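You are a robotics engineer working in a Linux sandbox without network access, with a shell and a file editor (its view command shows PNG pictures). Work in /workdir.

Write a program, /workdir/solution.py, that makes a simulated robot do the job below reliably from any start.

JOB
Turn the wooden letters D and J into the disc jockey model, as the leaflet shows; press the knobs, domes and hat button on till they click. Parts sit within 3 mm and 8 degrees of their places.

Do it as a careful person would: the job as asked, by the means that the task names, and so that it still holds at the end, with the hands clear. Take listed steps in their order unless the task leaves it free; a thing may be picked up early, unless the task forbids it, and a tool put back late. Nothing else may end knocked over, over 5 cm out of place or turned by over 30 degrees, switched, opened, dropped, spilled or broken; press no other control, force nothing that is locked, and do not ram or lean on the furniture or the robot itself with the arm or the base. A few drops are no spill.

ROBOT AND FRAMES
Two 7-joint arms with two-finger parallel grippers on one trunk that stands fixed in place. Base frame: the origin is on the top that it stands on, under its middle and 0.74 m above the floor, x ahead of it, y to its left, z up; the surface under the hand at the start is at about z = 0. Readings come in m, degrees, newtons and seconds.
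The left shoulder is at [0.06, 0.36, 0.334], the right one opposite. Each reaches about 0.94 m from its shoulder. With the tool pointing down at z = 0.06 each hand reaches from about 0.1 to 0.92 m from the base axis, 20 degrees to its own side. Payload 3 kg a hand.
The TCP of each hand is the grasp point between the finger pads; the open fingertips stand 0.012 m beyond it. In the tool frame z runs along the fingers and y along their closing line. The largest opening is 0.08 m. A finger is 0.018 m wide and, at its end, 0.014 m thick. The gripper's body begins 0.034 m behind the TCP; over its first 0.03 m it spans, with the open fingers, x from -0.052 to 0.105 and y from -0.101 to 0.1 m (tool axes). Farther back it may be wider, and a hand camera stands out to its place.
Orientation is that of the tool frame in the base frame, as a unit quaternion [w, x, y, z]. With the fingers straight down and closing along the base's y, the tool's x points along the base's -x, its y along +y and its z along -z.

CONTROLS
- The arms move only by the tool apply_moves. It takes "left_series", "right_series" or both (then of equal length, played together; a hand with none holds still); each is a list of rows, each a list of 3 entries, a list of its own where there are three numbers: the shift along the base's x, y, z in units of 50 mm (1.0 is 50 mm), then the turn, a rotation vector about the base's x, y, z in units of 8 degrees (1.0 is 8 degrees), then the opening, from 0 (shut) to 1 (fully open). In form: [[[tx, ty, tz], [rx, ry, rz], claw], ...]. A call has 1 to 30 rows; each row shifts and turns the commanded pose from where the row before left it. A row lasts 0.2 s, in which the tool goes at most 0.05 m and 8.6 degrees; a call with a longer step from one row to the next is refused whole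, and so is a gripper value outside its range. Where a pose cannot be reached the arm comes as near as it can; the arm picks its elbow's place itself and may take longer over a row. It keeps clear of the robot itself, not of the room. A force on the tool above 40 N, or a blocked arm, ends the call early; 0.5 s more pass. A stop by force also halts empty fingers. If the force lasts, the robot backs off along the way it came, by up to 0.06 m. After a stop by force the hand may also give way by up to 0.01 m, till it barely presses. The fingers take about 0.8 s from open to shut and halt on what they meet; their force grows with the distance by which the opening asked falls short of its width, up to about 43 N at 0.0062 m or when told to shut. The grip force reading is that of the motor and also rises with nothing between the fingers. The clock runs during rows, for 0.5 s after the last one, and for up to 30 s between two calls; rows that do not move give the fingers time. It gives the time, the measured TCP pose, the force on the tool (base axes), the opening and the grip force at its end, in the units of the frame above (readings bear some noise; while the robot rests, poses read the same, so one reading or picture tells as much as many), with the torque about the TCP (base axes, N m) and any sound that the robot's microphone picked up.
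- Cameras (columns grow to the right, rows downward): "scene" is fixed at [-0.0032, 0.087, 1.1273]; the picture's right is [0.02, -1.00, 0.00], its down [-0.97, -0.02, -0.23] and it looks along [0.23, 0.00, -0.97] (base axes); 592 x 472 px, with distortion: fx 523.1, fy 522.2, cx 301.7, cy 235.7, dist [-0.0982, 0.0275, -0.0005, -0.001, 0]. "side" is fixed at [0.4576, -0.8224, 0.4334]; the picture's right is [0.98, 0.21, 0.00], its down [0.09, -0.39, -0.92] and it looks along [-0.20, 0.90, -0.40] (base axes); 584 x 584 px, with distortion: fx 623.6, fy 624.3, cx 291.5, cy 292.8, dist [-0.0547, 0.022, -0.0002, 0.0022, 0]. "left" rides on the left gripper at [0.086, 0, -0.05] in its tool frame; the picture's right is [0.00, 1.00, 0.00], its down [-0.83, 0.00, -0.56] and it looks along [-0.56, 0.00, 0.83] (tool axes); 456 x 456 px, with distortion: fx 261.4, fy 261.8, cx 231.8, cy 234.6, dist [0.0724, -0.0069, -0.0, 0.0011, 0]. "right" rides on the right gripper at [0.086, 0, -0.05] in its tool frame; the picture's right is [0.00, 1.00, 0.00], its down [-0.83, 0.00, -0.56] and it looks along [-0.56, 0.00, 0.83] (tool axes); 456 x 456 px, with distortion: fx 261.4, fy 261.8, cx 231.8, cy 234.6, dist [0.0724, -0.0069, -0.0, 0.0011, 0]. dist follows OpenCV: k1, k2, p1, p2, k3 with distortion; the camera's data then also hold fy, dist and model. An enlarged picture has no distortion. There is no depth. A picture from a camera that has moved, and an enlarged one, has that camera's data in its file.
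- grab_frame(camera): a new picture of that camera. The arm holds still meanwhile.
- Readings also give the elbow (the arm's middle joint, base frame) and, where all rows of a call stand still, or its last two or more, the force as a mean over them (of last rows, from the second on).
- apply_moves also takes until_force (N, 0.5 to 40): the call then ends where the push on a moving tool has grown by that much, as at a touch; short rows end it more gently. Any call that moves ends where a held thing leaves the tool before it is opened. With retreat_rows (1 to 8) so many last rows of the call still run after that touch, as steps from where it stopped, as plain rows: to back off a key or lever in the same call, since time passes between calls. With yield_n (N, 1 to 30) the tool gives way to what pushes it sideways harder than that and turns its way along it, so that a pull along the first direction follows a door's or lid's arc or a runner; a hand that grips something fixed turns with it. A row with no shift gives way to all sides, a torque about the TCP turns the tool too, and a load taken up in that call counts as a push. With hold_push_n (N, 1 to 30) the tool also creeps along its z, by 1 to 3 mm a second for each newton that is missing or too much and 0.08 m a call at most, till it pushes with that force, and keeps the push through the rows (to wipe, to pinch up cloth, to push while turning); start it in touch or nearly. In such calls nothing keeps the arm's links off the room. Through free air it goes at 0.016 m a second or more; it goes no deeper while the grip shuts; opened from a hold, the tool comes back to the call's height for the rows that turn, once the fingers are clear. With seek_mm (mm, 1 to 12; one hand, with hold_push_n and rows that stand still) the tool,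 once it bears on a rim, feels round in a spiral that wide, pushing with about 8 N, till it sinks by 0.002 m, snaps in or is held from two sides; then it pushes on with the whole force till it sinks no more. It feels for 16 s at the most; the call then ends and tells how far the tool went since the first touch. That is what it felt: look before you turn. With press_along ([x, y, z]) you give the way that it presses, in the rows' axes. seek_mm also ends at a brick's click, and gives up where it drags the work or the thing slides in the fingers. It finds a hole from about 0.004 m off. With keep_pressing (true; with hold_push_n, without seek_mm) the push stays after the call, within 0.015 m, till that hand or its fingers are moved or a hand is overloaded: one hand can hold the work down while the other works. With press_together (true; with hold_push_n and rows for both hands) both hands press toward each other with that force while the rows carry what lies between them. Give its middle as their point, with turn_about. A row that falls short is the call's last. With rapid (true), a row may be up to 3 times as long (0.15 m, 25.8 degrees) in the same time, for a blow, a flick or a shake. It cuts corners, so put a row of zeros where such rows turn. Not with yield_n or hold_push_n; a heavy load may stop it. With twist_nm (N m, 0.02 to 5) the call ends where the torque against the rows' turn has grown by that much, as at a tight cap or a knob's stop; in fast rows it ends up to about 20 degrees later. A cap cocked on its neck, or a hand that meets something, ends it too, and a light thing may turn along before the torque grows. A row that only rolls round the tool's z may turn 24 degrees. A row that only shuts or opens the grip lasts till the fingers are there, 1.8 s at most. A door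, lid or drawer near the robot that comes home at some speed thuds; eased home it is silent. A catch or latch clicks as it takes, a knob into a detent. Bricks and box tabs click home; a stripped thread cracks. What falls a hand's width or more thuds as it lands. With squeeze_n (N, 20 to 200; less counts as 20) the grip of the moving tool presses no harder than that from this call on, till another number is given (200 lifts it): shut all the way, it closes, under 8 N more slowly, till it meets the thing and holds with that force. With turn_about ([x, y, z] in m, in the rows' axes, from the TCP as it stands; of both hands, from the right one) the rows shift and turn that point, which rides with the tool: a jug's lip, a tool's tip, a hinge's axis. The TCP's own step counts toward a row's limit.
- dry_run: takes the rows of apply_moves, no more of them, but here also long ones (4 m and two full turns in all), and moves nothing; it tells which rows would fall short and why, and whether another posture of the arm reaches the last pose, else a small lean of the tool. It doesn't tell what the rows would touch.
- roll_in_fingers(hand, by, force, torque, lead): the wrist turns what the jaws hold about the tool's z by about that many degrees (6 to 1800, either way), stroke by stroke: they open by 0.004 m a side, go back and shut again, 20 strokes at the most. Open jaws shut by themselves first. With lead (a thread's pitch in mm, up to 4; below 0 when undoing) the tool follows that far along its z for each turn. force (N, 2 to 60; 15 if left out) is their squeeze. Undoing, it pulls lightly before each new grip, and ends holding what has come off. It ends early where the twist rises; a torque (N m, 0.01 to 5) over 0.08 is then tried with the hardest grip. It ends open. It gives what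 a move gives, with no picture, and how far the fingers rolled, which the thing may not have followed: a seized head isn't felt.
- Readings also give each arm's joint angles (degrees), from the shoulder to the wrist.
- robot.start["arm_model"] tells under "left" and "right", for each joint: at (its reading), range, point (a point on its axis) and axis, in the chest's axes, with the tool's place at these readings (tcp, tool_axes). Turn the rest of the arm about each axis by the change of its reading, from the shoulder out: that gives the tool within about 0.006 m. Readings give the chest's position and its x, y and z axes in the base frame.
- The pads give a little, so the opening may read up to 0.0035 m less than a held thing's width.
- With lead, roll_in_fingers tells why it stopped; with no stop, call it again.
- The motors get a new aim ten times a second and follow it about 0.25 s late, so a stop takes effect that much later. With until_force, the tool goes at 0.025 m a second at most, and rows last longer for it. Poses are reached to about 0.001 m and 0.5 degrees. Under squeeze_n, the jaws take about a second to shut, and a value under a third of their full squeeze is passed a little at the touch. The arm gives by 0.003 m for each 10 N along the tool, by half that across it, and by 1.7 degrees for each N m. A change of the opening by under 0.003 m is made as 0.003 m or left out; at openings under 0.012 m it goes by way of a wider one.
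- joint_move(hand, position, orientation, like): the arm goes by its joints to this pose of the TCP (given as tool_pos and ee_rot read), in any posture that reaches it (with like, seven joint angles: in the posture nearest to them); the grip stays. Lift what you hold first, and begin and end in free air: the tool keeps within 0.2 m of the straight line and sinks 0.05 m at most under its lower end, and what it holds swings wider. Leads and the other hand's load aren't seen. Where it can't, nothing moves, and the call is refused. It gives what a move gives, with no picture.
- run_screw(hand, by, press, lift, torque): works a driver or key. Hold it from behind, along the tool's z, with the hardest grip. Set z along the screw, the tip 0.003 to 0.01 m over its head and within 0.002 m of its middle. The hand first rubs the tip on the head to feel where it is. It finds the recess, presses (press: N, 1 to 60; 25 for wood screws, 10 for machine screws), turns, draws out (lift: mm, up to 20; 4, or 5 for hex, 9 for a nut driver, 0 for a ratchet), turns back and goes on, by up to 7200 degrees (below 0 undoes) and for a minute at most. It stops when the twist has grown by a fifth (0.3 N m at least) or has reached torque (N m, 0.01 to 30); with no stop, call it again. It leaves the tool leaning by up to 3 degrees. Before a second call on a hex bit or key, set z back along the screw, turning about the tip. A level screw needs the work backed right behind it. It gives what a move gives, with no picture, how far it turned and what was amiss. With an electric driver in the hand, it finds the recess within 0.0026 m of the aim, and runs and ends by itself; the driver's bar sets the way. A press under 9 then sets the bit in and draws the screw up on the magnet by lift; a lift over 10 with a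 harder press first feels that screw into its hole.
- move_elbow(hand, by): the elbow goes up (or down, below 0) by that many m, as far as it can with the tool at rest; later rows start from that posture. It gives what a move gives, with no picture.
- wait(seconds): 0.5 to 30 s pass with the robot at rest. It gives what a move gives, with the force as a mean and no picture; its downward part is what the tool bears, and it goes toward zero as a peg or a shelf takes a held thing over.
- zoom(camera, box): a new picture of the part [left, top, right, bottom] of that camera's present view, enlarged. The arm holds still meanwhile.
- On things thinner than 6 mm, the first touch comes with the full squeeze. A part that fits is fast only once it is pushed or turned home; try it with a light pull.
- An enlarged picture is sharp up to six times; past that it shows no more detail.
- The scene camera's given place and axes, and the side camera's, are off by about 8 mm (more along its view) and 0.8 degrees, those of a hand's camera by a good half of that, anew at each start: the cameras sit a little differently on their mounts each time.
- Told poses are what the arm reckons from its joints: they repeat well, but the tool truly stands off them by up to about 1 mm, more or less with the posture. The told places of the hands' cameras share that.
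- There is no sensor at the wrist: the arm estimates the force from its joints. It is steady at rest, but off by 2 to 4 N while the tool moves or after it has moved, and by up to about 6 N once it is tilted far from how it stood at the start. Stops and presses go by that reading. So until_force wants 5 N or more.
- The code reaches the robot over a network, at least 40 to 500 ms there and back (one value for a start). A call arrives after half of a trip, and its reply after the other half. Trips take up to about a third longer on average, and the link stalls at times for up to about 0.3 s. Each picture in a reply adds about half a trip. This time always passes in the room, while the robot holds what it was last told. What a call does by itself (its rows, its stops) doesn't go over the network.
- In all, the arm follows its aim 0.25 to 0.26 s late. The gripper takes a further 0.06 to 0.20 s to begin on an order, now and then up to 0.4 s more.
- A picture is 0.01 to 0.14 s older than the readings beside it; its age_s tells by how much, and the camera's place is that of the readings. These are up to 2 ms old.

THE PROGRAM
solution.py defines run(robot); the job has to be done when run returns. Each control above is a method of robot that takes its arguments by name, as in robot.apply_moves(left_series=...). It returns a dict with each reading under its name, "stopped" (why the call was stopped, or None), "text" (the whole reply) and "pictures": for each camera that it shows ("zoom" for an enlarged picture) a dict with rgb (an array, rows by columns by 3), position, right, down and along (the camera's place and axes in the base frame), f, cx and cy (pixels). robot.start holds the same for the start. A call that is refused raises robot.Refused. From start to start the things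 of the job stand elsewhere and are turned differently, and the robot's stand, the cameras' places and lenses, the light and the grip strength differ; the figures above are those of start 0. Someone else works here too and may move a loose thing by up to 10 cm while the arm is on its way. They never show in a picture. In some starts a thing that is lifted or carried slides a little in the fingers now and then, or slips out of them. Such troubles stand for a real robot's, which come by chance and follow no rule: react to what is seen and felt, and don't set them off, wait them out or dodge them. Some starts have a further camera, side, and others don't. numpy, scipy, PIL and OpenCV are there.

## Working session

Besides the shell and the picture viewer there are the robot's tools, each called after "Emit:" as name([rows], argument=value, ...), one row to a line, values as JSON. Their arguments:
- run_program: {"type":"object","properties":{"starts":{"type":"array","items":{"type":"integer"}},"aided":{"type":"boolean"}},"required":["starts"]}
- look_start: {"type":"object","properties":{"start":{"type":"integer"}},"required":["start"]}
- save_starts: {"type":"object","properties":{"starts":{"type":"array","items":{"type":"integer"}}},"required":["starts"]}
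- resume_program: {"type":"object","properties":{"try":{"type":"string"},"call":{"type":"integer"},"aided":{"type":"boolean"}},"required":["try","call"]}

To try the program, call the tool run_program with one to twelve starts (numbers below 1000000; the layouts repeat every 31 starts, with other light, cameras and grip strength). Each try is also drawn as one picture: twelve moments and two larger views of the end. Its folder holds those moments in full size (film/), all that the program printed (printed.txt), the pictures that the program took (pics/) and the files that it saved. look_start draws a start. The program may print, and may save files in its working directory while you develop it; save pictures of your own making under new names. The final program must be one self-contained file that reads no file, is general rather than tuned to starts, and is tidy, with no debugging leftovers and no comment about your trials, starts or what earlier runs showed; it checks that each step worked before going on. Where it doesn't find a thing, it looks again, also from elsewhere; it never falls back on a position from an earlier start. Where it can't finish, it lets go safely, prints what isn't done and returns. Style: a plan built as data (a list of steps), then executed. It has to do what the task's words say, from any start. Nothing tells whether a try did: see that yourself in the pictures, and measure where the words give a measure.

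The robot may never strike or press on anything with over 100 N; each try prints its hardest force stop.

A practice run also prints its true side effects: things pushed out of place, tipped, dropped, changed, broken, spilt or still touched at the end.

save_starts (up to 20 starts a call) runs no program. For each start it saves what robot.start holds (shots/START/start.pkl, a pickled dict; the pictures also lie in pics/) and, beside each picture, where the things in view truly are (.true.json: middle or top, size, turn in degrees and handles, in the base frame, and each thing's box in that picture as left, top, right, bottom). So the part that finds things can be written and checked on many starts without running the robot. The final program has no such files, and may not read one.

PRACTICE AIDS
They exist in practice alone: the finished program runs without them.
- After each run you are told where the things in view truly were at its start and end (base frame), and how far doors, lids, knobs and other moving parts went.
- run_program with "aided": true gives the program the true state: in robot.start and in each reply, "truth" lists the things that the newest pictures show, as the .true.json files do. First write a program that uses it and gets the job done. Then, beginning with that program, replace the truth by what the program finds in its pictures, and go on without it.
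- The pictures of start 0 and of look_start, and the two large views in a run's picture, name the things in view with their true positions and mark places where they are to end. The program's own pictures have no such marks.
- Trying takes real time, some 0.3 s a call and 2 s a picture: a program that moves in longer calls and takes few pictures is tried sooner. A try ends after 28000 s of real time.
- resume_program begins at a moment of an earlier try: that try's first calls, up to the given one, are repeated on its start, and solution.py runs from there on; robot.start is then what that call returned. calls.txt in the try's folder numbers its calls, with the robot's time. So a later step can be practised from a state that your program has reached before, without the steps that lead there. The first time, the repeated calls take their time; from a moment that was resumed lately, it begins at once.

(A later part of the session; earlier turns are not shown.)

```bash
cd /workdir; mkdir -p tmp; python3 -c "
import json,pickle,cv2,numpy as np
for s in range(34):
    d=json.load(open(f'shots/{s}/pics/000_scene.true.json'))
    p=pickle.load(open(f'shots/{s}/start.pkl','rb'))
    print('==',s,list(p['pictures']),p['left_tool_pos'],p['right_tool_pos'],p['pictures']['scene']['position'],p['pictures']['scene']['rgb'].shape,p['pictures']['left']['rgb'].shape,p['pictures']['left']['f'],p['arm_model']['left']['point'][0])
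    if s<3:
      for t in d['things']: print('  ',t['name'],t['centre'],t['size'],t['yaw'],t['tilt'],t['foot_top_z'],[k for k in t if k not in ('name','centre','size','yaw','tilt','foot_top_z','box')])
for k in range(0,32,8):
  ims=[]
  for s in range(k,k+8):
    p=pickle.load(open(f'shots/{s}/start.pkl','rb'))
    im=cv2.resize(p['pictures']['scene']['rgb'][:,:,::-1],(592,472)).copy()
    cv2.putText(im,str(s),(5,25),0,1,(0,0,255),2)
    ims.append(im)
  ims.append(ims[0]*0)
  cv2.imwrite(f'tmp/m{k}.png',np.vstack([np.hstack(ims[i:i+3]) for i in (0,3,6)]))
"
cat > solution.py <<'E'
import cv2
def run(robot):
    r=robot.zoom(camera='scene',box=[200,20,420,180])
    print(r['text'])
    print({k:(v if k!='rgb' else v.shape) for k,v in r['pictures']['zoom'].items()})
    for b in ([150,75,310,235],[300,75,456,235],[150,190,310,350],[300,190,456,350]):
        r=robot.zoom(camera='right',box=b)
    print({k:(v if k!='rgb' else v.shape) for k,v in r['pictures']['zoom'].items()})
    r=robot.apply_moves(right_series=[[[0,1,0],[0,0,0],1]]*2+[[[0,.6,0],[0,0,0],1]])
    print(r['text'])
    r=robot.grab_frame(camera='right')
    for y in (70,135,200):
      for x in (90,180,270):
        r=robot.zoom(camera='right',box=[x,y,x+110,y+110])
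E
```

```text
== 0 ['scene', 'right', 'left', 'side'] [0.4604, 0.4894, 0.297] [0.5163, -0.0395, 0.3512] [-0.0032  0.087   1.1273] (472, 592, 3) (456, 456, 3) 261.4 [0.06, 0.36, 0.0]
   model stage [0.222, 0.081, 0.015] [0.25, 0.16, 0.029] -26.0 0 [0.0, 0.029] []
   toy speaker [0.39, 0.457, 0.041] [0.044, 0.04, 0.07] 105.0 0 [0.006, 0.076] []
   desk leg [0.283, 0.243, 0.037] [0.024, 0.024, 0.061] 120.0 0 [0.006, 0.067] []
   toy speaker [0.442, 0.349, 0.039] [0.044, 0.04, 0.07] -103.0 10 [0.0, 0.077] []
   desk leg [0.321, 0.306, 0.037] [0.024, 0.024, 0.061] 165.0 0 [0.006, 0.067] []
   toy record [0.164, 0.524, 0.005] [0.042, 0.042, 0.009] -62.0 0 [0.0, 0.009] []
   desk top [0.255, 0.402, 0.015] [0.136, 0.054, 0.017] -90.0 0 [0.006, 0.023] []
   mixer block [0.524, 0.418, 0.011] [0.028, 0.048, 0.021] 15.0 0 [0.0, 0.021] []
   trouser block [0.413, -0.03, 0.028] [0.038, 0.024, 0.056] 65.0 0 [0.0, 0.056] []
   shirt block [0.208, -0.218, 0.03] [0.072, 0.024, 0.048] 88.0 0 [0.006, 0.054] []
   reaching arm [0.205, -0.285, 0.012] [0.031, 0.063, 0.014] -90.0 0 [0.005, 0.019] []
   raised arm [0.485, -0.145, 0.008] [0.039, 0.018, 0.044] -124.0 90 [-0.004, 0.021] []
   j-shaped head [0.233, -0.34, 0.031] [0.046, 0.02, 0.061] 13.0 0 [0.0, 0.061] []
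   d-shaped hat [0.338, -0.216, 0.031] [0.052, 0.02, 0.05] 145.0 0 [0.006, 0.056] []
   toy headphones [0.427, -0.324, 0.013] [0.081, 0.026, 0.072] -97.0 89 [0.0, 0.027] []
   mixer knob [0.218, 0.301, 0.014] [0.014, 0.014, 0.015] -38.0 0 [0.006, 0.021] []
== 1 ['scene', 'right', 'left', 'side'] [0.5539, 0.0817, 0.3481] [0.5395, -0.3656, 0.3508] [-0.0056 -0.0112  1.0971] (472, 592, 3) (456, 456, 3) 261.4 [0.06, 0.36, 0.0]
   model stage [0.34, -0.17, 0.015] [0.25, 0.16, 0.029] -90.0 0 [0.0, 0.029] []
   toy speaker [0.488, 0.112, 0.039] [0.044, 0.04, 0.07] 118.0 10 [0.0, 0.078] []
   desk leg [0.257, 0.285, 0.031] [0.024, 0.024, 0.061] 14.0 0 [0.0, 0.061] []
   toy record [0.333, 0.276, 0.005] [0.042, 0.042, 0.009] 0.0 0 [0.0, 0.009] []
   toy speaker [0.316, -0.002, 0.041] [0.044, 0.04, 0.07] 119.0 0 [0.006, 0.076] []
   desk leg [0.393, 0.169, 0.037] [0.024, 0.024, 0.061] 163.0 0 [0.006, 0.067] []
   toy record [0.427, 0.268, 0.005] [0.042, 0.042, 0.009] -68.0 0 [0.0, 0.009] []
   desk top [0.305, 0.152, 0.015] [0.136, 0.054, 0.017] -90.0 0 [0.006, 0.023] []
   mixer block [0.076, 0.191, 0.011] [0.028, 0.048, 0.021] 32.0 0 [0.0, 0.021] []
   trouser block [0.472, -0.272, 0.028] [0.038, 0.024, 0.056] -58.0 0 [0.0, 0.056] []
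   shirt block [0.246, -0.41, 0.03] [0.072, 0.024, 0.048] 175.0 0 [0.006, 0.054] []
   reaching arm [0.258, -0.524, 0.012] [0.031, 0.063, 0.014] -92.0 0 [0.005, 0.019] []
   raised arm [0.219, -0.045, 0.008] [0.039, 0.018, 0.044] -174.0 90 [-0.004, 0.021] []
   j-shaped head [0.186, -0.245, 0.031] [0.046, 0.02, 0.061] -67.0 0 [0.0, 0.061] []
   d-shaped hat [0.392, -0.449, 0.031] [0.052, 0.02, 0.05] 138.0 0 [0.006, 0.056] []
   toy headphones [0.367, -0.615, 0.028] [0.081, 0.026, 0.072] 4.0 49 [-0.005, 0.061] []
== 2 ['scene', 'right', 'left', 'side'] [0.448, 0.5009, 0.3137] [0.6075, -0.0036, 0.3378] [0.0123 0.0203 1.0688] (472, 592, 3) (456, 456, 3) 261.4 [0.06, 0.36, 0.0]
   model stage [0.29, 0.08, 0.015] [0.25, 0.16, 0.029] -90.0 0 [0.0, 0.029] []
   toy speaker [0.422, 0.182, 0.035] [0.044, 0.04, 0.07] -67.0 0 [0.0, 0.07] []
   toy record [0.142, 0.153, 0.005] [0.042, 0.042, 0.009] -36.0 0 [0.0, 0.009] []
   toy speaker [0.501, 0.359, 0.035] [0.044, 0.04, 0.07] -93.0 0 [0.0, 0.07] []
   desk leg [0.315, 0.297, 0.037] [0.024, 0.024, 0.061] 77.0 0 [0.006, 0.067] []
   toy record [0.205, 0.568, 0.005] [0.042, 0.042, 0.009] -49.0 0 [0.0, 0.009] []
   desk top [0.255, 0.402, 0.015] [0.136, 0.054, 0.017] -90.0 0 [0.006, 0.023] []
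   mixer block [0.365, 0.552, 0.011] [0.028, 0.048, 0.021] -93.0 0 [0.0, 0.021] []
   trouser block [0.147, -0.035, 0.028] [0.038, 0.024, 0.056] -95.0 0 [0.0, 0.056] []
   shirt block [0.19, -0.205, 0.03] [0.072, 0.024, 0.048] -90.0 0 [0.006, 0.054] []
   reaching arm [0.206, -0.285, 0.012] [0.031, 0.063, 0.014] -90.0 0 [0.005, 0.019] []
   raised arm [0.118, -0.096, 0.008] [0.039, 0.018, 0.044] -75.0 90 [-0.004, 0.021] []
   j-shaped head [0.25, -0.13, 0.037] [0.046, 0.02, 0.061] 45.0 0 [0.006, 0.067] []
   d-shaped hat [0.298, -0.194, 0.031] [0.052, 0.02, 0.05] -108.0 0 [0.006, 0.056] []
   toy headphones [0.325, -0.048, 0.023] [0.081, 0.026, 0.072] -179.0 64 [-0.004, 0.051] []
   mixer knob [0.396, 0.287, 0.014] [0.014, 0.014, 0.015] 30.0 0 [0.006, 0.021] []
== 3 ['scene', 'right', 'left', 'side'] [0.5017, 0.4463, 0.2614] [0.5206, -0.0442, 0.326] [-0.091   0.002   0.8848] (472, 592, 3) (456, 456, 3) 261.4 [0.06, 0.36, 0.0]
== 4 ['scene', 'right', 'left', 'side'] [0.4908, 0.255, 0.2869] [0.5611, -0.1111, 0.316] [0.0356 0.0925 1.1577] (472, 592, 3) (456, 456, 3) 261.4 [0.06, 0.36, 0.0]
== 5 ['scene', 'right', 'left', 'side'] [0.492, 0.4608, 0.338] [0.6416, 0.025, 0.3056] [-0.0022  0.0529  1.0942] (472, 592, 3) (456, 456, 3) 261.4 [0.06, 0.36, 0.0]
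== 6 ['scene', 'right', 'left', 'side'] [0.5377, 0.4028, 0.3027] [0.5953, -0.1014, 0.265] [1.0000e-04 8.4200e-02 1.0889e+00] (472, 592, 3) (456, 456, 3) 261.4 [0.06, 0.36, 0.0]
== 7 ['scene', 'right', 'left', 'side'] [0.5523, 0.151, 0.3072] [0.4853, -0.318, 0.3098] [-0.0171  0.0498  1.1107] (472, 592, 3) (456, 456, 3) 261.4 [0.06, 0.36, 0.0]
== 8 ['scene', 'right', 'left', 'side'] [0.4365, 0.4937, 0.3499] [0.6276, 0.0596, 0.2443] [-0.0965  0.0251  0.8842] (472, 592, 3) (456, 456, 3) 261.4 [0.06, 0.36, 0.0]
== 9 ['scene', 'right', 'left', 'side'] [0.6205, 0.2033, 0.289] [0.5607, -0.3106, 0.2503] [0.0628 0.0148 1.1087] (472, 592, 3) (456, 456, 3) 261.4 [0.06, 0.36, 0.0]
== 10 ['scene', 'right', 'left', 'side'] [0.5317, 0.4107, 0.2694] [0.5974, -0.1078, 0.3089] [-0.0163 -0.0135  1.0447] (472, 592, 3) (456, 456, 3) 261.4 [0.06, 0.36, 0.0]
== 11 ['scene', 'right', 'left', 'side'] [0.5558, 0.0692, 0.2559] [0.4266, -0.4187, 0.3517] [-0.0234 -0.0493  1.1068] (472, 592, 3) (456, 456, 3) 261.4 [0.06, 0.36, 0.0]
== 12 ['scene', 'right', 'left', 'side'] [0.4201, 0.5246, 0.2786] [0.5136, 0.064, 0.2627] [-0.0755  0.0192  1.0923] (472, 592, 3) (456, 456, 3) 261.4 [0.06, 0.36, 0.0]
== 13 ['scene', 'right', 'left', 'side'] [0.4366, 0.4183, 0.3462] [0.5576, 0.0534, 0.303] [-0.0938  0.014   0.8837] (472, 592, 3) (456, 456, 3) 261.4 [0.06, 0.36, 0.0]
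== 14 ['scene', 'right', 'left', 'side'] [0.3808, 0.5128, 0.2809] [0.479, 0.0757, 0.2719] [-0.0988  0.03    0.8841] (472, 592, 3) (456, 456, 3) 261.4 [0.06, 0.36, 0.0]
== 15 ['scene', 'right', 'left', 'side'] [0.4112, 0.5125, 0.2952] [0.4848, 0.0229, 0.2459] [0.0177 0.5276 1.1193] (472, 592, 3) (456, 456, 3) 261.4 [0.06, 0.36, 0.0]
== 16 ['scene', 'right', 'left', 'side'] [0.4475, 0.4495, 0.3171] [0.5434, -0.0658, 0.3012] [ 0.003  -0.0626  1.0869] (472, 592, 3) (456, 456, 3) 261.4 [0.06, 0.36, 0.0]
== 17 ['scene', 'right', 'left', 'side'] [0.4311, 0.4593, 0.3525] [0.5501, 0.1041, 0.3506] [-0.1561  0.4278  1.4029] (472, 592, 3) (456, 456, 3) 261.4 [0.06, 0.36, 0.0]
== 18 ['scene', 'right', 'left', 'side'] [0.4009, 0.5167, 0.326] [0.5454, -0.0161, 0.3003] [0.0523 0.1295 1.0809] (472, 592, 3) (456, 456, 3) 261.4 [0.06, 0.36, 0.0]
== 19 ['scene', 'right', 'left', 'side'] [0.6259, 0.0244, 0.3464] [0.5037, -0.4446, 0.2582] [ 0.0223 -0.0784  1.094 ] (472, 592, 3) (456, 456, 3) 261.4 [0.06, 0.36, 0.0]
== 20 ['scene', 'right', 'left', 'side'] [0.4908, 0.2698, 0.2582] [0.5898, -0.113, 0.2502] [0.0374 0.1264 1.0879] (472, 592, 3) (456, 456, 3) 261.4 [0.06, 0.36, 0.0]
== 21 ['scene', 'right', 'left', 'side'] [0.4888, 0.2902, 0.3029] [0.5464, -0.0697, 0.3434] [0.0756 0.026  1.0861] (472, 592, 3) (456, 456, 3) 261.4 [0.06, 0.36, 0.0]
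== 22 ['scene', 'right', 'left', 'side'] [0.6494, 0.1615, 0.3034] [0.5531, -0.322, 0.2672] [0.0717 0.0449 1.0557] (472, 592, 3) (456, 456, 3) 261.4 [0.06, 0.36, 0.0]
== 23 ['scene', 'right', 'left', 'side'] [0.4213, 0.498, 0.243] [0.5894, 0.0627, 0.3443] [-0.0382  0.0111  1.0244] (472, 592, 3) (456, 456, 3) 261.4 [0.06, 0.36, 0.0]
== 24 ['scene', 'right', 'left', 'side'] [0.5703, 0.2224, 0.2666] [0.4965, -0.345, 0.3356] [-0.0621 -0.134   1.0558] (472, 592, 3) (456, 456, 3) 261.4 [0.06, 0.36, 0.0]
== 25 ['scene', 'right', 'left', 'side'] [0.4674, 0.4458, 0.331] [0.5577, 0.0525, 0.2692] [-0.0177 -0.0573  1.0626] (472, 592, 3) (456, 456, 3) 261.4 [0.06, 0.36, 0.0]
== 26 ['scene', 'right', 'left', 'side'] [0.5299, 0.3161, 0.2833] [0.5498, -0.1357, 0.3045] [ 0.0036 -0.0979  1.113 ] (472, 592, 3) (456, 456, 3) 261.4 [0.06, 0.36, 0.0]
== 27 ['scene', 'right', 'left', 'side'] [0.4887, 0.3497, 0.2801] [0.6751, -0.1432, 0.3114] [-0.0625 -0.0318  1.0577] (472, 592, 3) (456, 456, 3) 261.4 [0.06, 0.36, 0.0]
== 28 ['scene', 'right', 'left', 'side'] [0.4521, 0.4968, 0.243] [0.5575, -0.0432, 0.3287] [-0.0243 -0.0551  1.0574] (472, 592, 3) (456, 456, 3) 261.4 [0.06, 0.36, 0.0]
== 29 ['scene', 'right', 'left', 'side'] [0.5144, 0.4405, 0.2554] [0.5376, -0.0476, 0.3411] [ 0.1572 -0.0238  1.1029] (472, 592, 3) (456, 456, 3) 261.4 [0.06, 0.36, 0.0]
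== 30 ['scene', 'right', 'left', 'side'] [0.4122, 0.4428, 0.2875] [0.6196, 0.0113, 0.3347] [0.6031 0.5886 1.4241] (472, 592, 3) (456, 456, 3) 261.4 [0.06, 0.36, 0.0]
== 31 ['scene', 'right', 'left', 'side'] [0.4656, 0.4705, 0.352] [0.4824, -0.0497, 0.2899] [-0.0703 -0.0271  1.0972] (472, 592, 3) (456, 456, 3) 261.4 [0.06, 0.36, 0.0]
== 32 ['scene', 'right', 'left', 'side'] [0.5812, 0.1112, 0.2754] [0.4866, -0.2764, 0.2678] [-0.005   0.0628  1.0729] (472, 592, 3) (456, 456, 3) 261.4 [0.06, 0.36, 0.0]
== 33 ['scene', 'right', 'left', 'side'] [0.4651, 0.4696, 0.3148] [0.5517, 0.0127, 0.2664] [0.0444 0.0209 1.0792] (472, 592, 3) (456, 456, 3) 261.4 [0.06, 0.36, 0.0]
```

Emit:
run_program(starts=[0])

```text
start 0: the program ran to its end; ended at 10 s after 16 calls; force stops 0; side effects: none; picture: runs/004_start0/film.png
truly, at the start (base frame, m): model stage middle [0.222, 0.081, 0.015], turned -26.0 degrees; toy speaker middle [0.39, 0.457, 0.041], turned 105.0 degrees; desk leg middle [0.283, 0.243, 0.037], turned 120.0 degrees; toy speaker middle [0.442, 0.349, 0.039], turned -103.0 degrees; desk leg middle [0.321, 0.306, 0.037], turned 165.0 degrees; toy record middle [0.164, 0.524, 0.005], turned -62.0 degrees; desk top middle [0.255, 0.402, 0.015], turned -90.0 degrees; mixer block middle [0.524, 0.418, 0.011], turned 15.0 degrees; trouser block middle [0.413, -0.03, 0.028], turned 65.0 degrees; shirt block middle [0.208, -0.218, 0.03], turned 88.0 degrees; reaching arm middle [0.205, -0.285, 0.012], turned -90.0 degrees; raised arm middle [0.485, -0.145, 0.008], turned -124.0 degrees; j-shaped head middle [0.233, -0.34, 0.031], turned 13.0 degrees; d-shaped hat middle [0.338, -0.216, 0.031], turned 145.0 degrees; toy headphones middle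 [0.427, -0.324, 0.013], turned -97.0 degrees; mixer knob middle [0.218, 0.301, 0.014], turned -38.0 degrees
truly, at the end (base frame, m): model stage middle [0.222, 0.081, 0.015], turned -26.0 degrees; toy speaker middle [0.39, 0.457, 0.041], turned 105.0 degrees; desk leg middle [0.283, 0.243, 0.037], turned 120.0 degrees; toy speaker middle [0.442, 0.349, 0.039], turned -103.0 degrees; desk leg middle [0.321, 0.306, 0.037], turned 165.0 degrees; toy record middle [0.164, 0.524, 0.005], turned -62.0 degrees; desk top middle [0.255, 0.402, 0.015], turned -90.0 degrees; mixer block middle [0.524, 0.418, 0.011], turned 15.0 degrees; trouser block middle [0.413, -0.03, 0.028], turned 65.0 degrees; shirt block middle [0.208, -0.218, 0.03], turned 88.0 degrees; reaching arm middle [0.205, -0.285, 0.012], turned -90.0 degrees; raised arm middle [0.485, -0.145, 0.008], turned -124.0 degrees; j-shaped head middle [0.233, -0.34, 0.031], turned 13.0 degrees; d-shaped hat middle [0.338, -0.216, 0.031], turned 145.0 degrees; toy headphones middle [0.427, -0.324, 0.013], turned -97.0 degrees; mixer knob middle [0.218, 0.301, 0.014], turned -38.0 degrees
2.64 times; it has an f, cx and cy of its own
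{'position': array([-0.0032,  0.087 ,  1.1273]), 'right': array([ 0.0177, -0.9998,  0.    ]), 'down': array([-0.9719, -0.0172, -0.2348]), 'along': array([ 0.2348,  0.0042, -0.972 ]), 'f': 1379.1, 'cx': 272.9, 'cy': 602.6, 'age_s': 0.028, 'rgb': (476, 592, 3)}
{'position': array([ 0.4302, -0.0404,  0.4021]), 'right': array([-8.0e-04,  1.0e+00,  1.2e-03]), 'down': array([ 8.262e-01, -1.000e-04,  5.633e-01]), 'along': array([ 0.5633,  0.0015, -0.8262]), 'f': 757.5, 'cx': -178.7, 'cy': 128.0, 'age_s': 0.047, 'rgb': (456, 456, 3)}
time: 4.6
left_tool_pos: [0.4604, 0.4891, 0.2971]
left_ee_rot: [0.0, 0.0, 1.0, 0.0]
left_contact_force: [-0.5, 0.1, 0.4]
left_torque: [-0.03, -0.05, 0.02]
left_gripper_width: 0.08
left_grip_force: 0.0
left_joint angles: [-17.6, -19.6, -0.2, 145.0, -0.1, 54.6, -17.8]
left_elbow: [0.033, 0.3521, 0.6589]
right_tool_pos: [0.5165, 0.0905, 0.3516]
right_ee_rot: [0.0, 0.0, 1.0, 0.0]
right_contact_force: [1.1, 0.4, -0.1]
right_torque: [-0.02, 0.01, 0.07]
right_gripper_width: 0.08
right_grip_force: 0.1
right_joint angles: [42.6, 15.6, 2.3, 94.9, -0.7, 69.4, 45.1]
right_elbow: [0.179, -0.2459, 0.616]
right joints allow a turn about the tool's z of: [70.0, -260.0]
chest position: [0.0001, -0.0001, 0.334]
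chest axes: [[1.0, 0.0, 0.0], [0.0, 1.0, 0.0], [0.0, 0.0, 1.0]]
```

```bash
cd /workdir; ls -R runs/004_start0; cat runs/004_start0/calls.txt; python3 -c "
import cv2,glob,numpy as np
fs=sorted(glob.glob('runs/004_start0/pics/*zoom*.png'))
print(fs)
ims=[cv2.imread(f)[::-1,::-1] for f in fs[-9:]][::-1]
cv2.imwrite('tmp/a.png',np.vstack([np.hstack(ims[i:i+3]) for i in (0,3,6)]))
"
```

```text
runs/004_start0:
calls.txt
film
film.png
pics
printed.txt
solution.py

runs/004_start0/film:
00_0s.png
01_0s.png
02_0s.png
03_5s.png
04_5s.png
05_5s.png
06_5s.png
07_5s.png
08_5s.png
09_10s.png
10_10s.png
11_10s.png

runs/004_start0/pics:
000_left.json
000_left.png
000_right.json
000_right.png
000_scene.json
000_scene.png
000_side.json
000_side.png
001_zoom.json
001_zoom.png
002_zoom.json
002_zoom.png
003_zoom.json
003_zoom.png
004_zoom.json
004_zoom.png
005_zoom.json
005_zoom.png
007_right.json
007_right.png
008_zoom.json
008_zoom.png
010_zoom.json
010_zoom.png
011_zoom.json
011_zoom.png
012_zoom.json
012_zoom.png
013_zoom.json
013_zoom.png
014_zoom.json
014_zoom.png
015_zoom.json
015_zoom.png
016_zoom.json
016_zoom.png
017_zoom.json
017_zoom.png
1 0.2 s zoom
2 0.7 s zoom
3 1.2 s zoom
4 1.7 s zoom
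5 2.2 s zoom
6 4.6 s apply_moves
7 4.9 s grab_frame
8 5.4 s zoom
9 6.0 s zoom
10 6.4 s zoom
11 7.0 s zoom
12 7.4 s zoom
13 7.9 s zoom
14 8.4 s zoom
15 8.9 s zoom
16 9.5 s zoom
['runs/004_start0/pics/001_zoom.png', 'runs/004_start0/pics/002_zoom.png', 'runs/004_start0/pics/003_zoom.png', 'runs/004_start0/pics/004_zoom.png', 'runs/004_start0/pics/005_zoom.png', 'runs/004_start0/pics/008_zoom.png', 'runs/004_start0/pics/010_zoom.png', 'runs/004_start0/pics/011_zoom.png', 'runs/004_start0/pics/012_zoom.png', 'runs/004_start0/pics/013_zoom.png', 'runs/004_start0/pics/014_zoom.png', 'runs/004_start0/pics/015_zoom.png', 'runs/004_start0/pics/016_zoom.png', 'runs/004_start0/pics/017_zoom.png']
```

View /workdir/tmp/a.png

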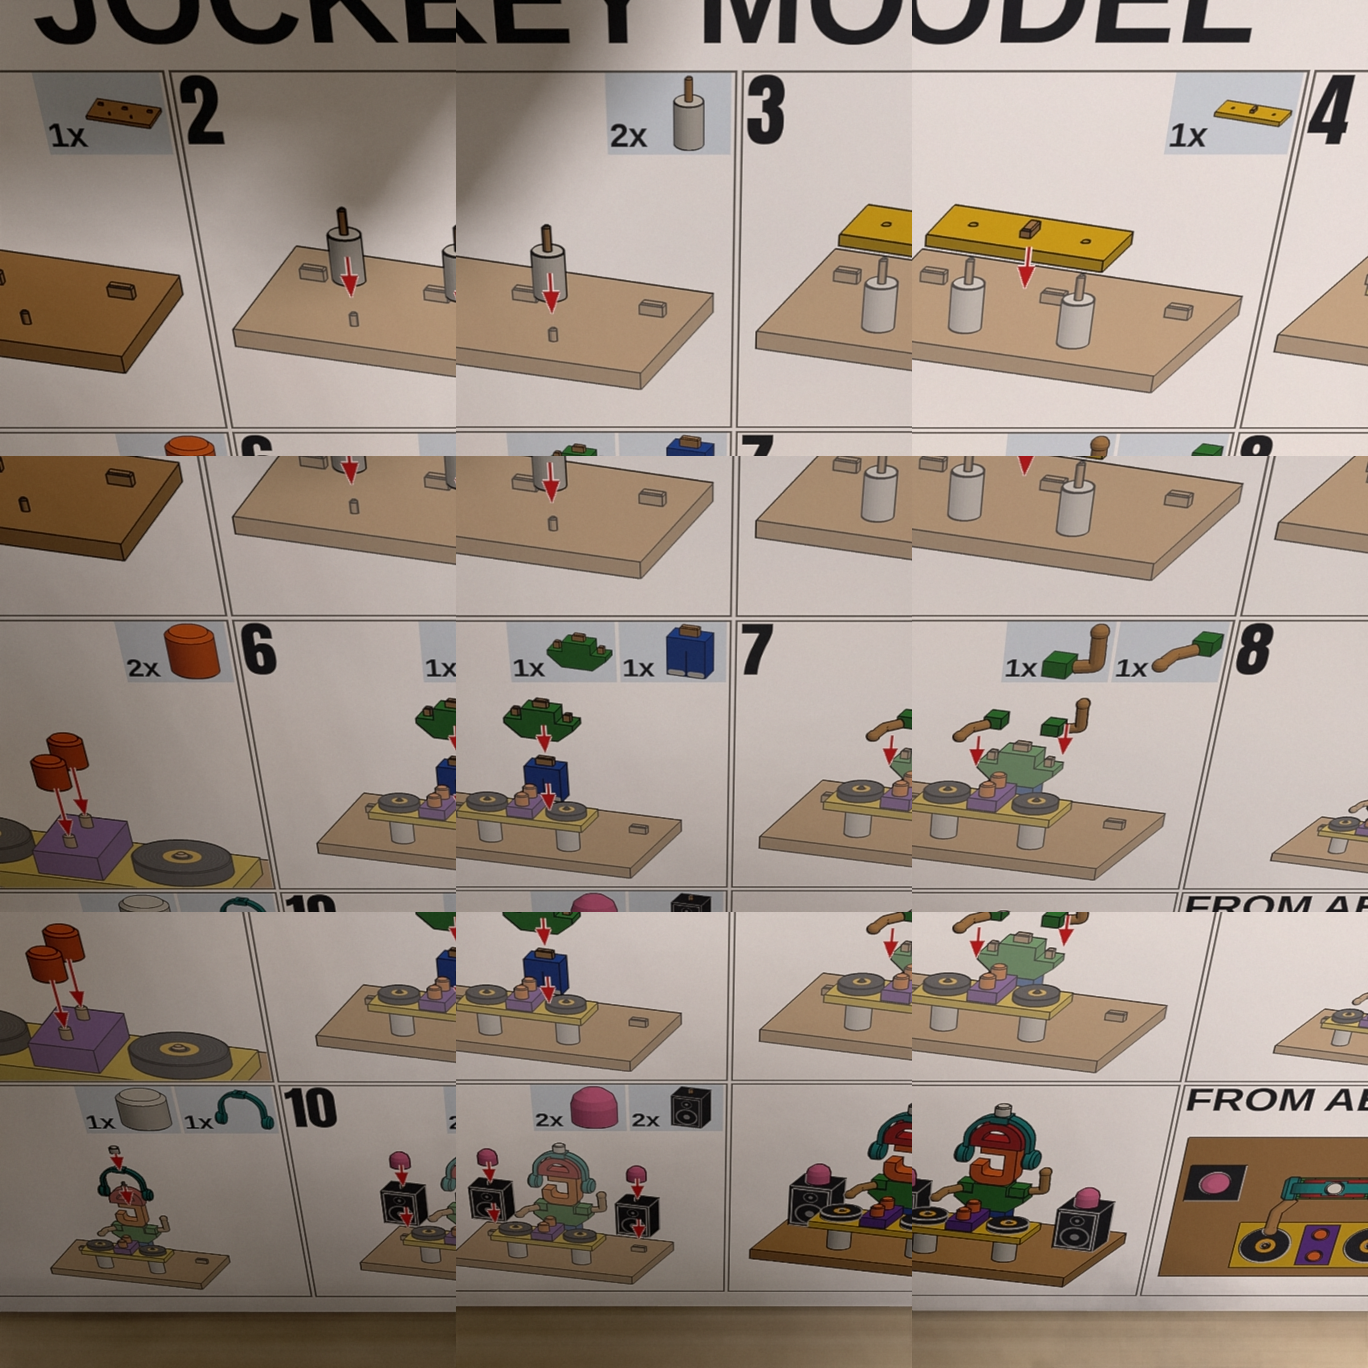

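View /workdir/tmp/m0.png

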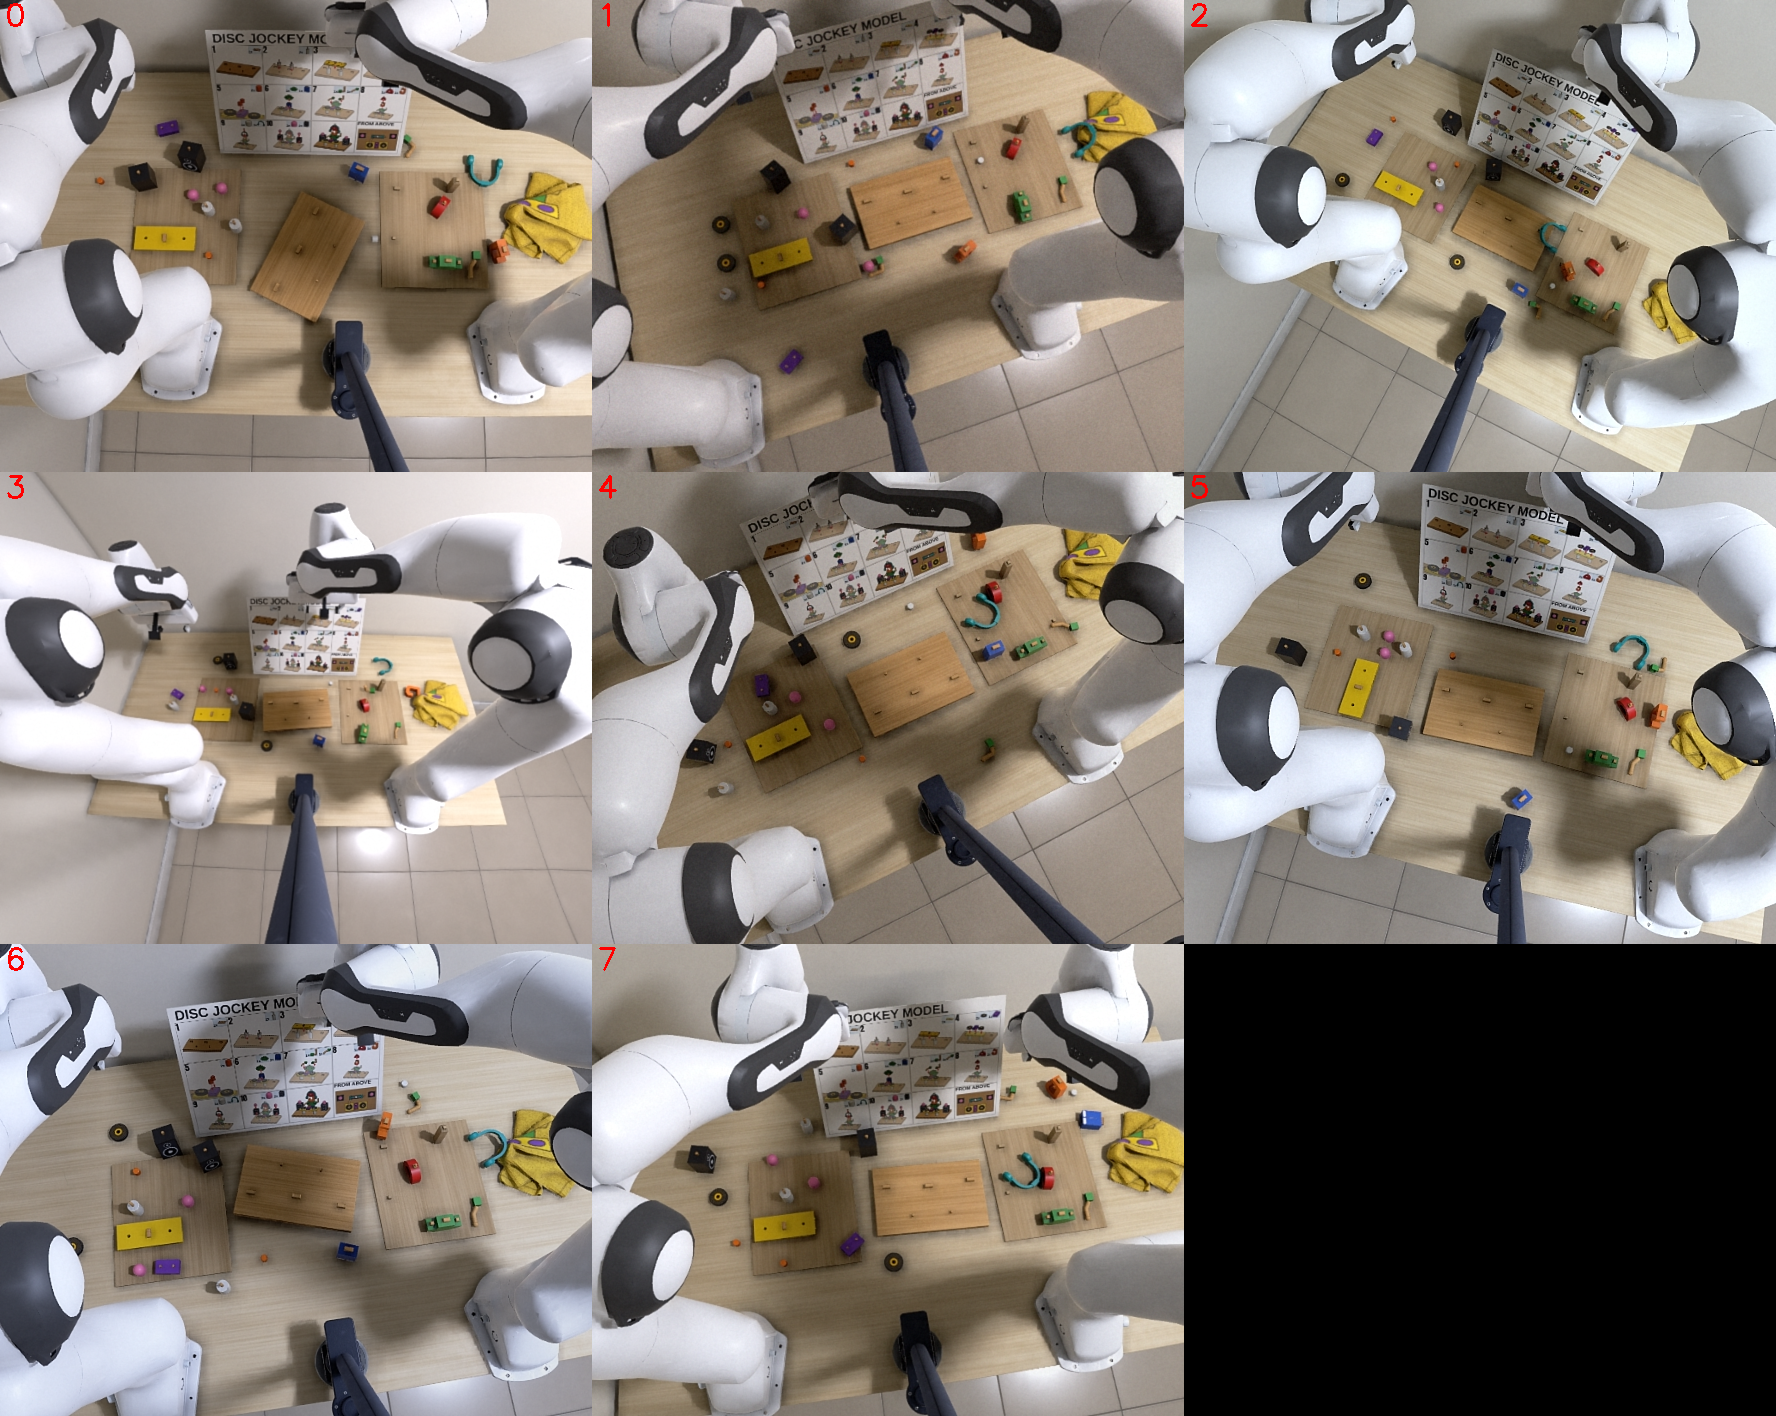

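View /workdir/runs/004_start0/film.png

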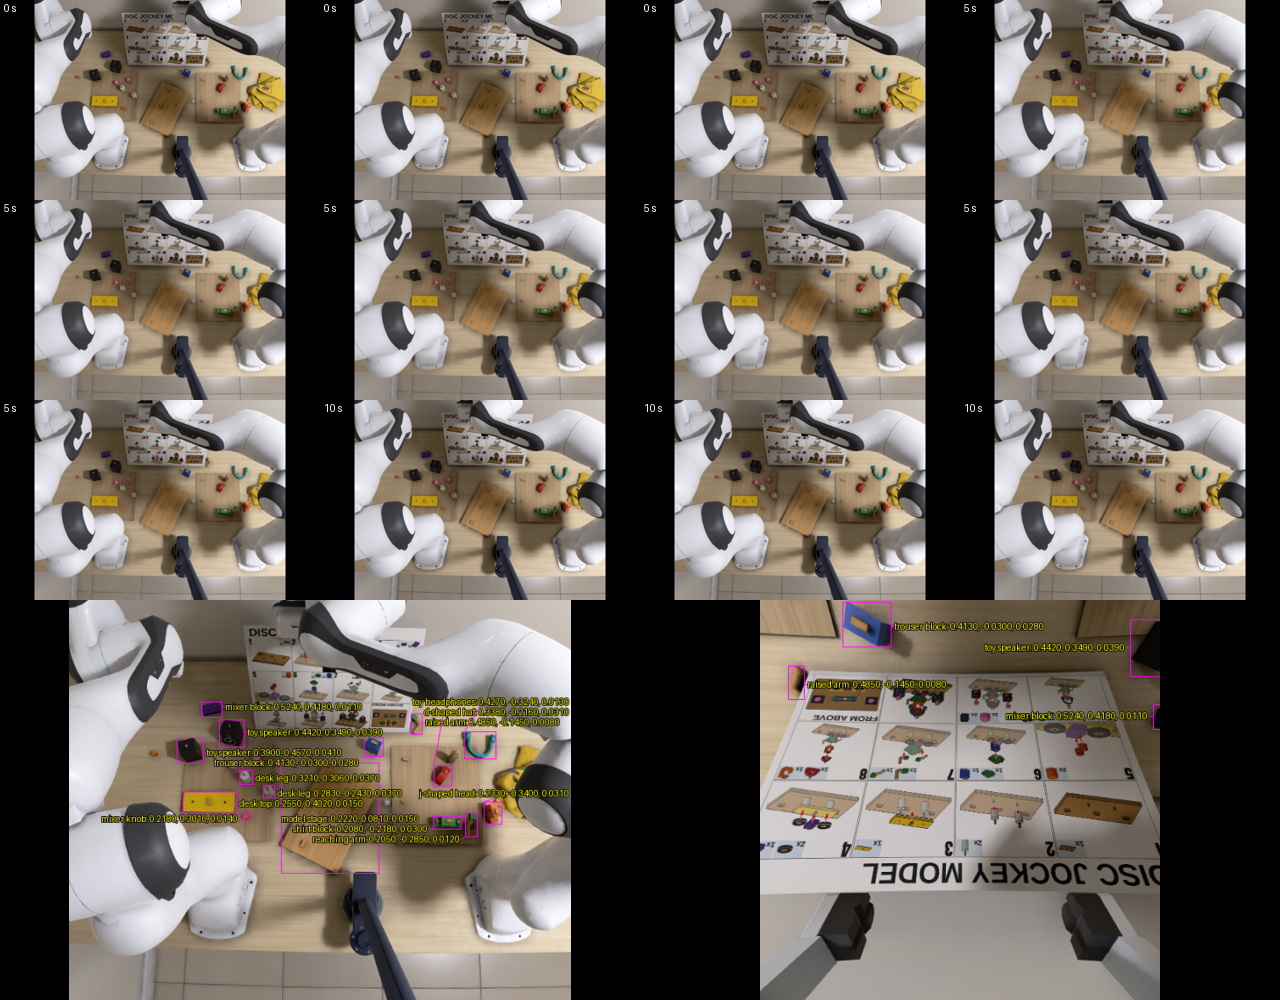

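```bash
cd /workdir; which gcc g++ cc clang; python3 -V; python3 -c "
import pkgutil
print([m.name for m in pkgutil.iter_modules() if 'site-packages' in str(m.module_finder) or 'dist-packages' in str(m.module_finder)])"
python3 -c "
import json,collections
D=collections.defaultdict(list)
for s in range(31):
    d=json.load(open(f'shots/{s}/pics/000_scene.true.json'))
    for t in d['things']: D[t['name']].append((s,t))
for k,v in D.items():
    print(k,len(v),v[0][1]['size'], 'x',min(t['centre'][0] for s,t in v),max(t['centre'][0] for s,t in v),'y',min(t['centre'][1] for s,t in v),max(t['centre'][1] for s,t in v))
    c=collections.defaultdict(list)
    for s,t in v: c[(t['tilt'],t['centre'][2])].append(s)
    print('    ',{k:(v if len(v)<6 else len(v)) for k,v in c.items()})
print([(s,t['centre'][:2],t['yaw']) for s,t in D['model stage']])
"
```

```text
Python 3.13.15
['OpenGL', 'PIL', 'absl', 'etils', 'fsspec', 'glfw', 'importlib_resources', 'mujoco', 'numpy', 'scipy', 'typing_extensions', 'zipp']
model stage 31 [0.25, 0.16, 0.029] x 0.22 0.379 y -0.196 0.247
     {(0, 0.015): 31}
toy speaker 62 [0.044, 0.04, 0.07] x 0.142 0.591 y -0.009 0.707
     {(0, 0.041): 25, (10, 0.039): [0, 1], (0, 0.035): 30, (10, 0.04): [5], (10, 0.038): [6], (9, 0.039): [10], (16, 0.039): [13], (9, 0.038): [23]}
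desk leg 61 [0.024, 0.024, 0.061] x 0.069 0.57 y -0.092 0.687
     {(0, 0.037): 40, (0, 0.031): 20, (90, 0.012): [27]}
toy record 61 [0.042, 0.042, 0.009] x 0.046 0.651 y -0.005 0.728
     {(0, 0.005): 39, (0, 0.011): 20, (12, 0.009): [21, 26]}
desk top 31 [0.136, 0.054, 0.017] x 0.228 0.307 y 0.152 0.552
     {(0, 0.015): 31}
mixer block 31 [0.028, 0.048, 0.021] x 0.076 0.563 y -0.144 0.725
     {(0, 0.011): 23, (0, 0.017): 7, (9, 0.014): [8]}
trouser block 31 [0.038, 0.024, 0.056] x 0.092 0.556 y -0.505 0.134
     {(0, 0.028): 17, (0, 0.034): 8, (90, 0.012): [7, 8, 14], (59, 0.025): [21], (15, 0.033): [27], (73, 0.02): [30]}
shirt block 31 [0.072, 0.024, 0.048] x 0.102 0.278 y -0.486 -0.041
     {(0, 0.03): 29, (90, 0.012): [13], (0, 0.024): [17]}
reaching arm 31 [0.031, 0.063, 0.014] x 0.097 0.276 y -0.556 -0.124
     {(0, 0.012): 25, (0, 0.006): [8, 18, 30], (2, 0.012): [9], (14, 0.01): [12], (18, 0.01): [17]}
raised arm 31 [0.039, 0.018, 0.044] x 0.076 0.621 y -0.481 0.141
     {(90, 0.008): 20, (21, 0.025): 6, (46, 0.018): [10], (38, 0.021): [22], (4, 0.028): [23], (26, 0.02): [24], (21, 0.019): [30]}
j-shaped head 31 [0.046, 0.02, 0.061] x 0.1 0.608 y -0.497 0.153
     {(0, 0.031): 17, (0, 0.037): 13, (90, 0.01): [3]}
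d-shaped hat 31 [0.052, 0.02, 0.05] x 0.238 0.4 y -0.471 0.003
     {(0, 0.031): 31}
toy headphones 31 [0.081, 0.026, 0.072] x 0.325 0.548 y -0.615 -0.034
     {(89, 0.013): [0], (49, 0.028): [1], (64, 0.023): [2], (95, 0.011): 6, (95, 0.017): 6, (79, 0.02): [6], (57, 0.029): [8], (25, 0.04): [9], (54, 0.027): [11], (39, 0.037): [12], (5, 0.039): [14, 28], (22, 0.04): [15], (91, 0.016): [16, 23, 30], (11, 0.041): [17], (68, 0.025): [19], (46, 0.029): [20], (78, 0.021): [21], (32, 0.038): [24]}
mixer knob 2 [0.014, 0.014, 0.015] x 0.218 0.396 y 0.287 0.301
     {(0, 0.014): [0, 2]}
[(0, [0.222, 0.081], -26.0), (1, [0.34, -0.17], -90.0), (2, [0.29, 0.08], -90.0), (3, [0.334, 0.035], -84.0), (4, [0.288, -0.069], 89.0), (5, [0.291, 0.12], -88.0), (6, [0.364, 0.032], 73.0), (7, [0.329, -0.079], -93.0), (8, [0.319, 0.244], -88.0), (9, [0.34, -0.17], -90.0), (10, [0.341, 0.004], 180.0), (11, [0.324, -0.064], -92.0), (12, [0.289, 0.072], -88.0), (13, [0.339, 0.122], 172.0), (14, [0.34, 0.13], -90.0), (15, [0.353, 0.233], -93.0), (16, [0.274, 0.086], 79.0), (17, [0.287, 0.233], -158.0), (18, [0.345, 0.137], -95.0), (19, [0.335, -0.196], 20.0), (20, [0.284, 0.07], -90.0), (21, [0.34, 0.08], -90.0), (22, [0.353, -0.17], -90.0), (23, [0.29, 0.08], -90.0), (24, [0.34, -0.07], -90.0), (25, [0.379, 0.137], -98.0), (26, [0.22, 0.011], -161.0), (27, [0.357, 0.021], 95.0), (28, [0.282, 0.101], -177.0), (29, [0.336, 0.061], -91.0), (30, [0.338, 0.247], -89.0)]which: no gcc in (/usr/local/sbin:/usr/local/bin:/usr/sbin:/usr/bin:/sbin:/bin)
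which: no g++ in (/usr/local/sbin:/usr/local/bin:/usr/sbin:/usr/bin:/sbin:/bin)
which: no cc in (/usr/local/sbin:/usr/local/bin:/usr/sbin:/usr/bin:/sbin:/bin)
which: no clang in (/usr/local/sbin:/usr/local/bin:/usr/sbin:/usr/bin:/sbin:/bin)
```

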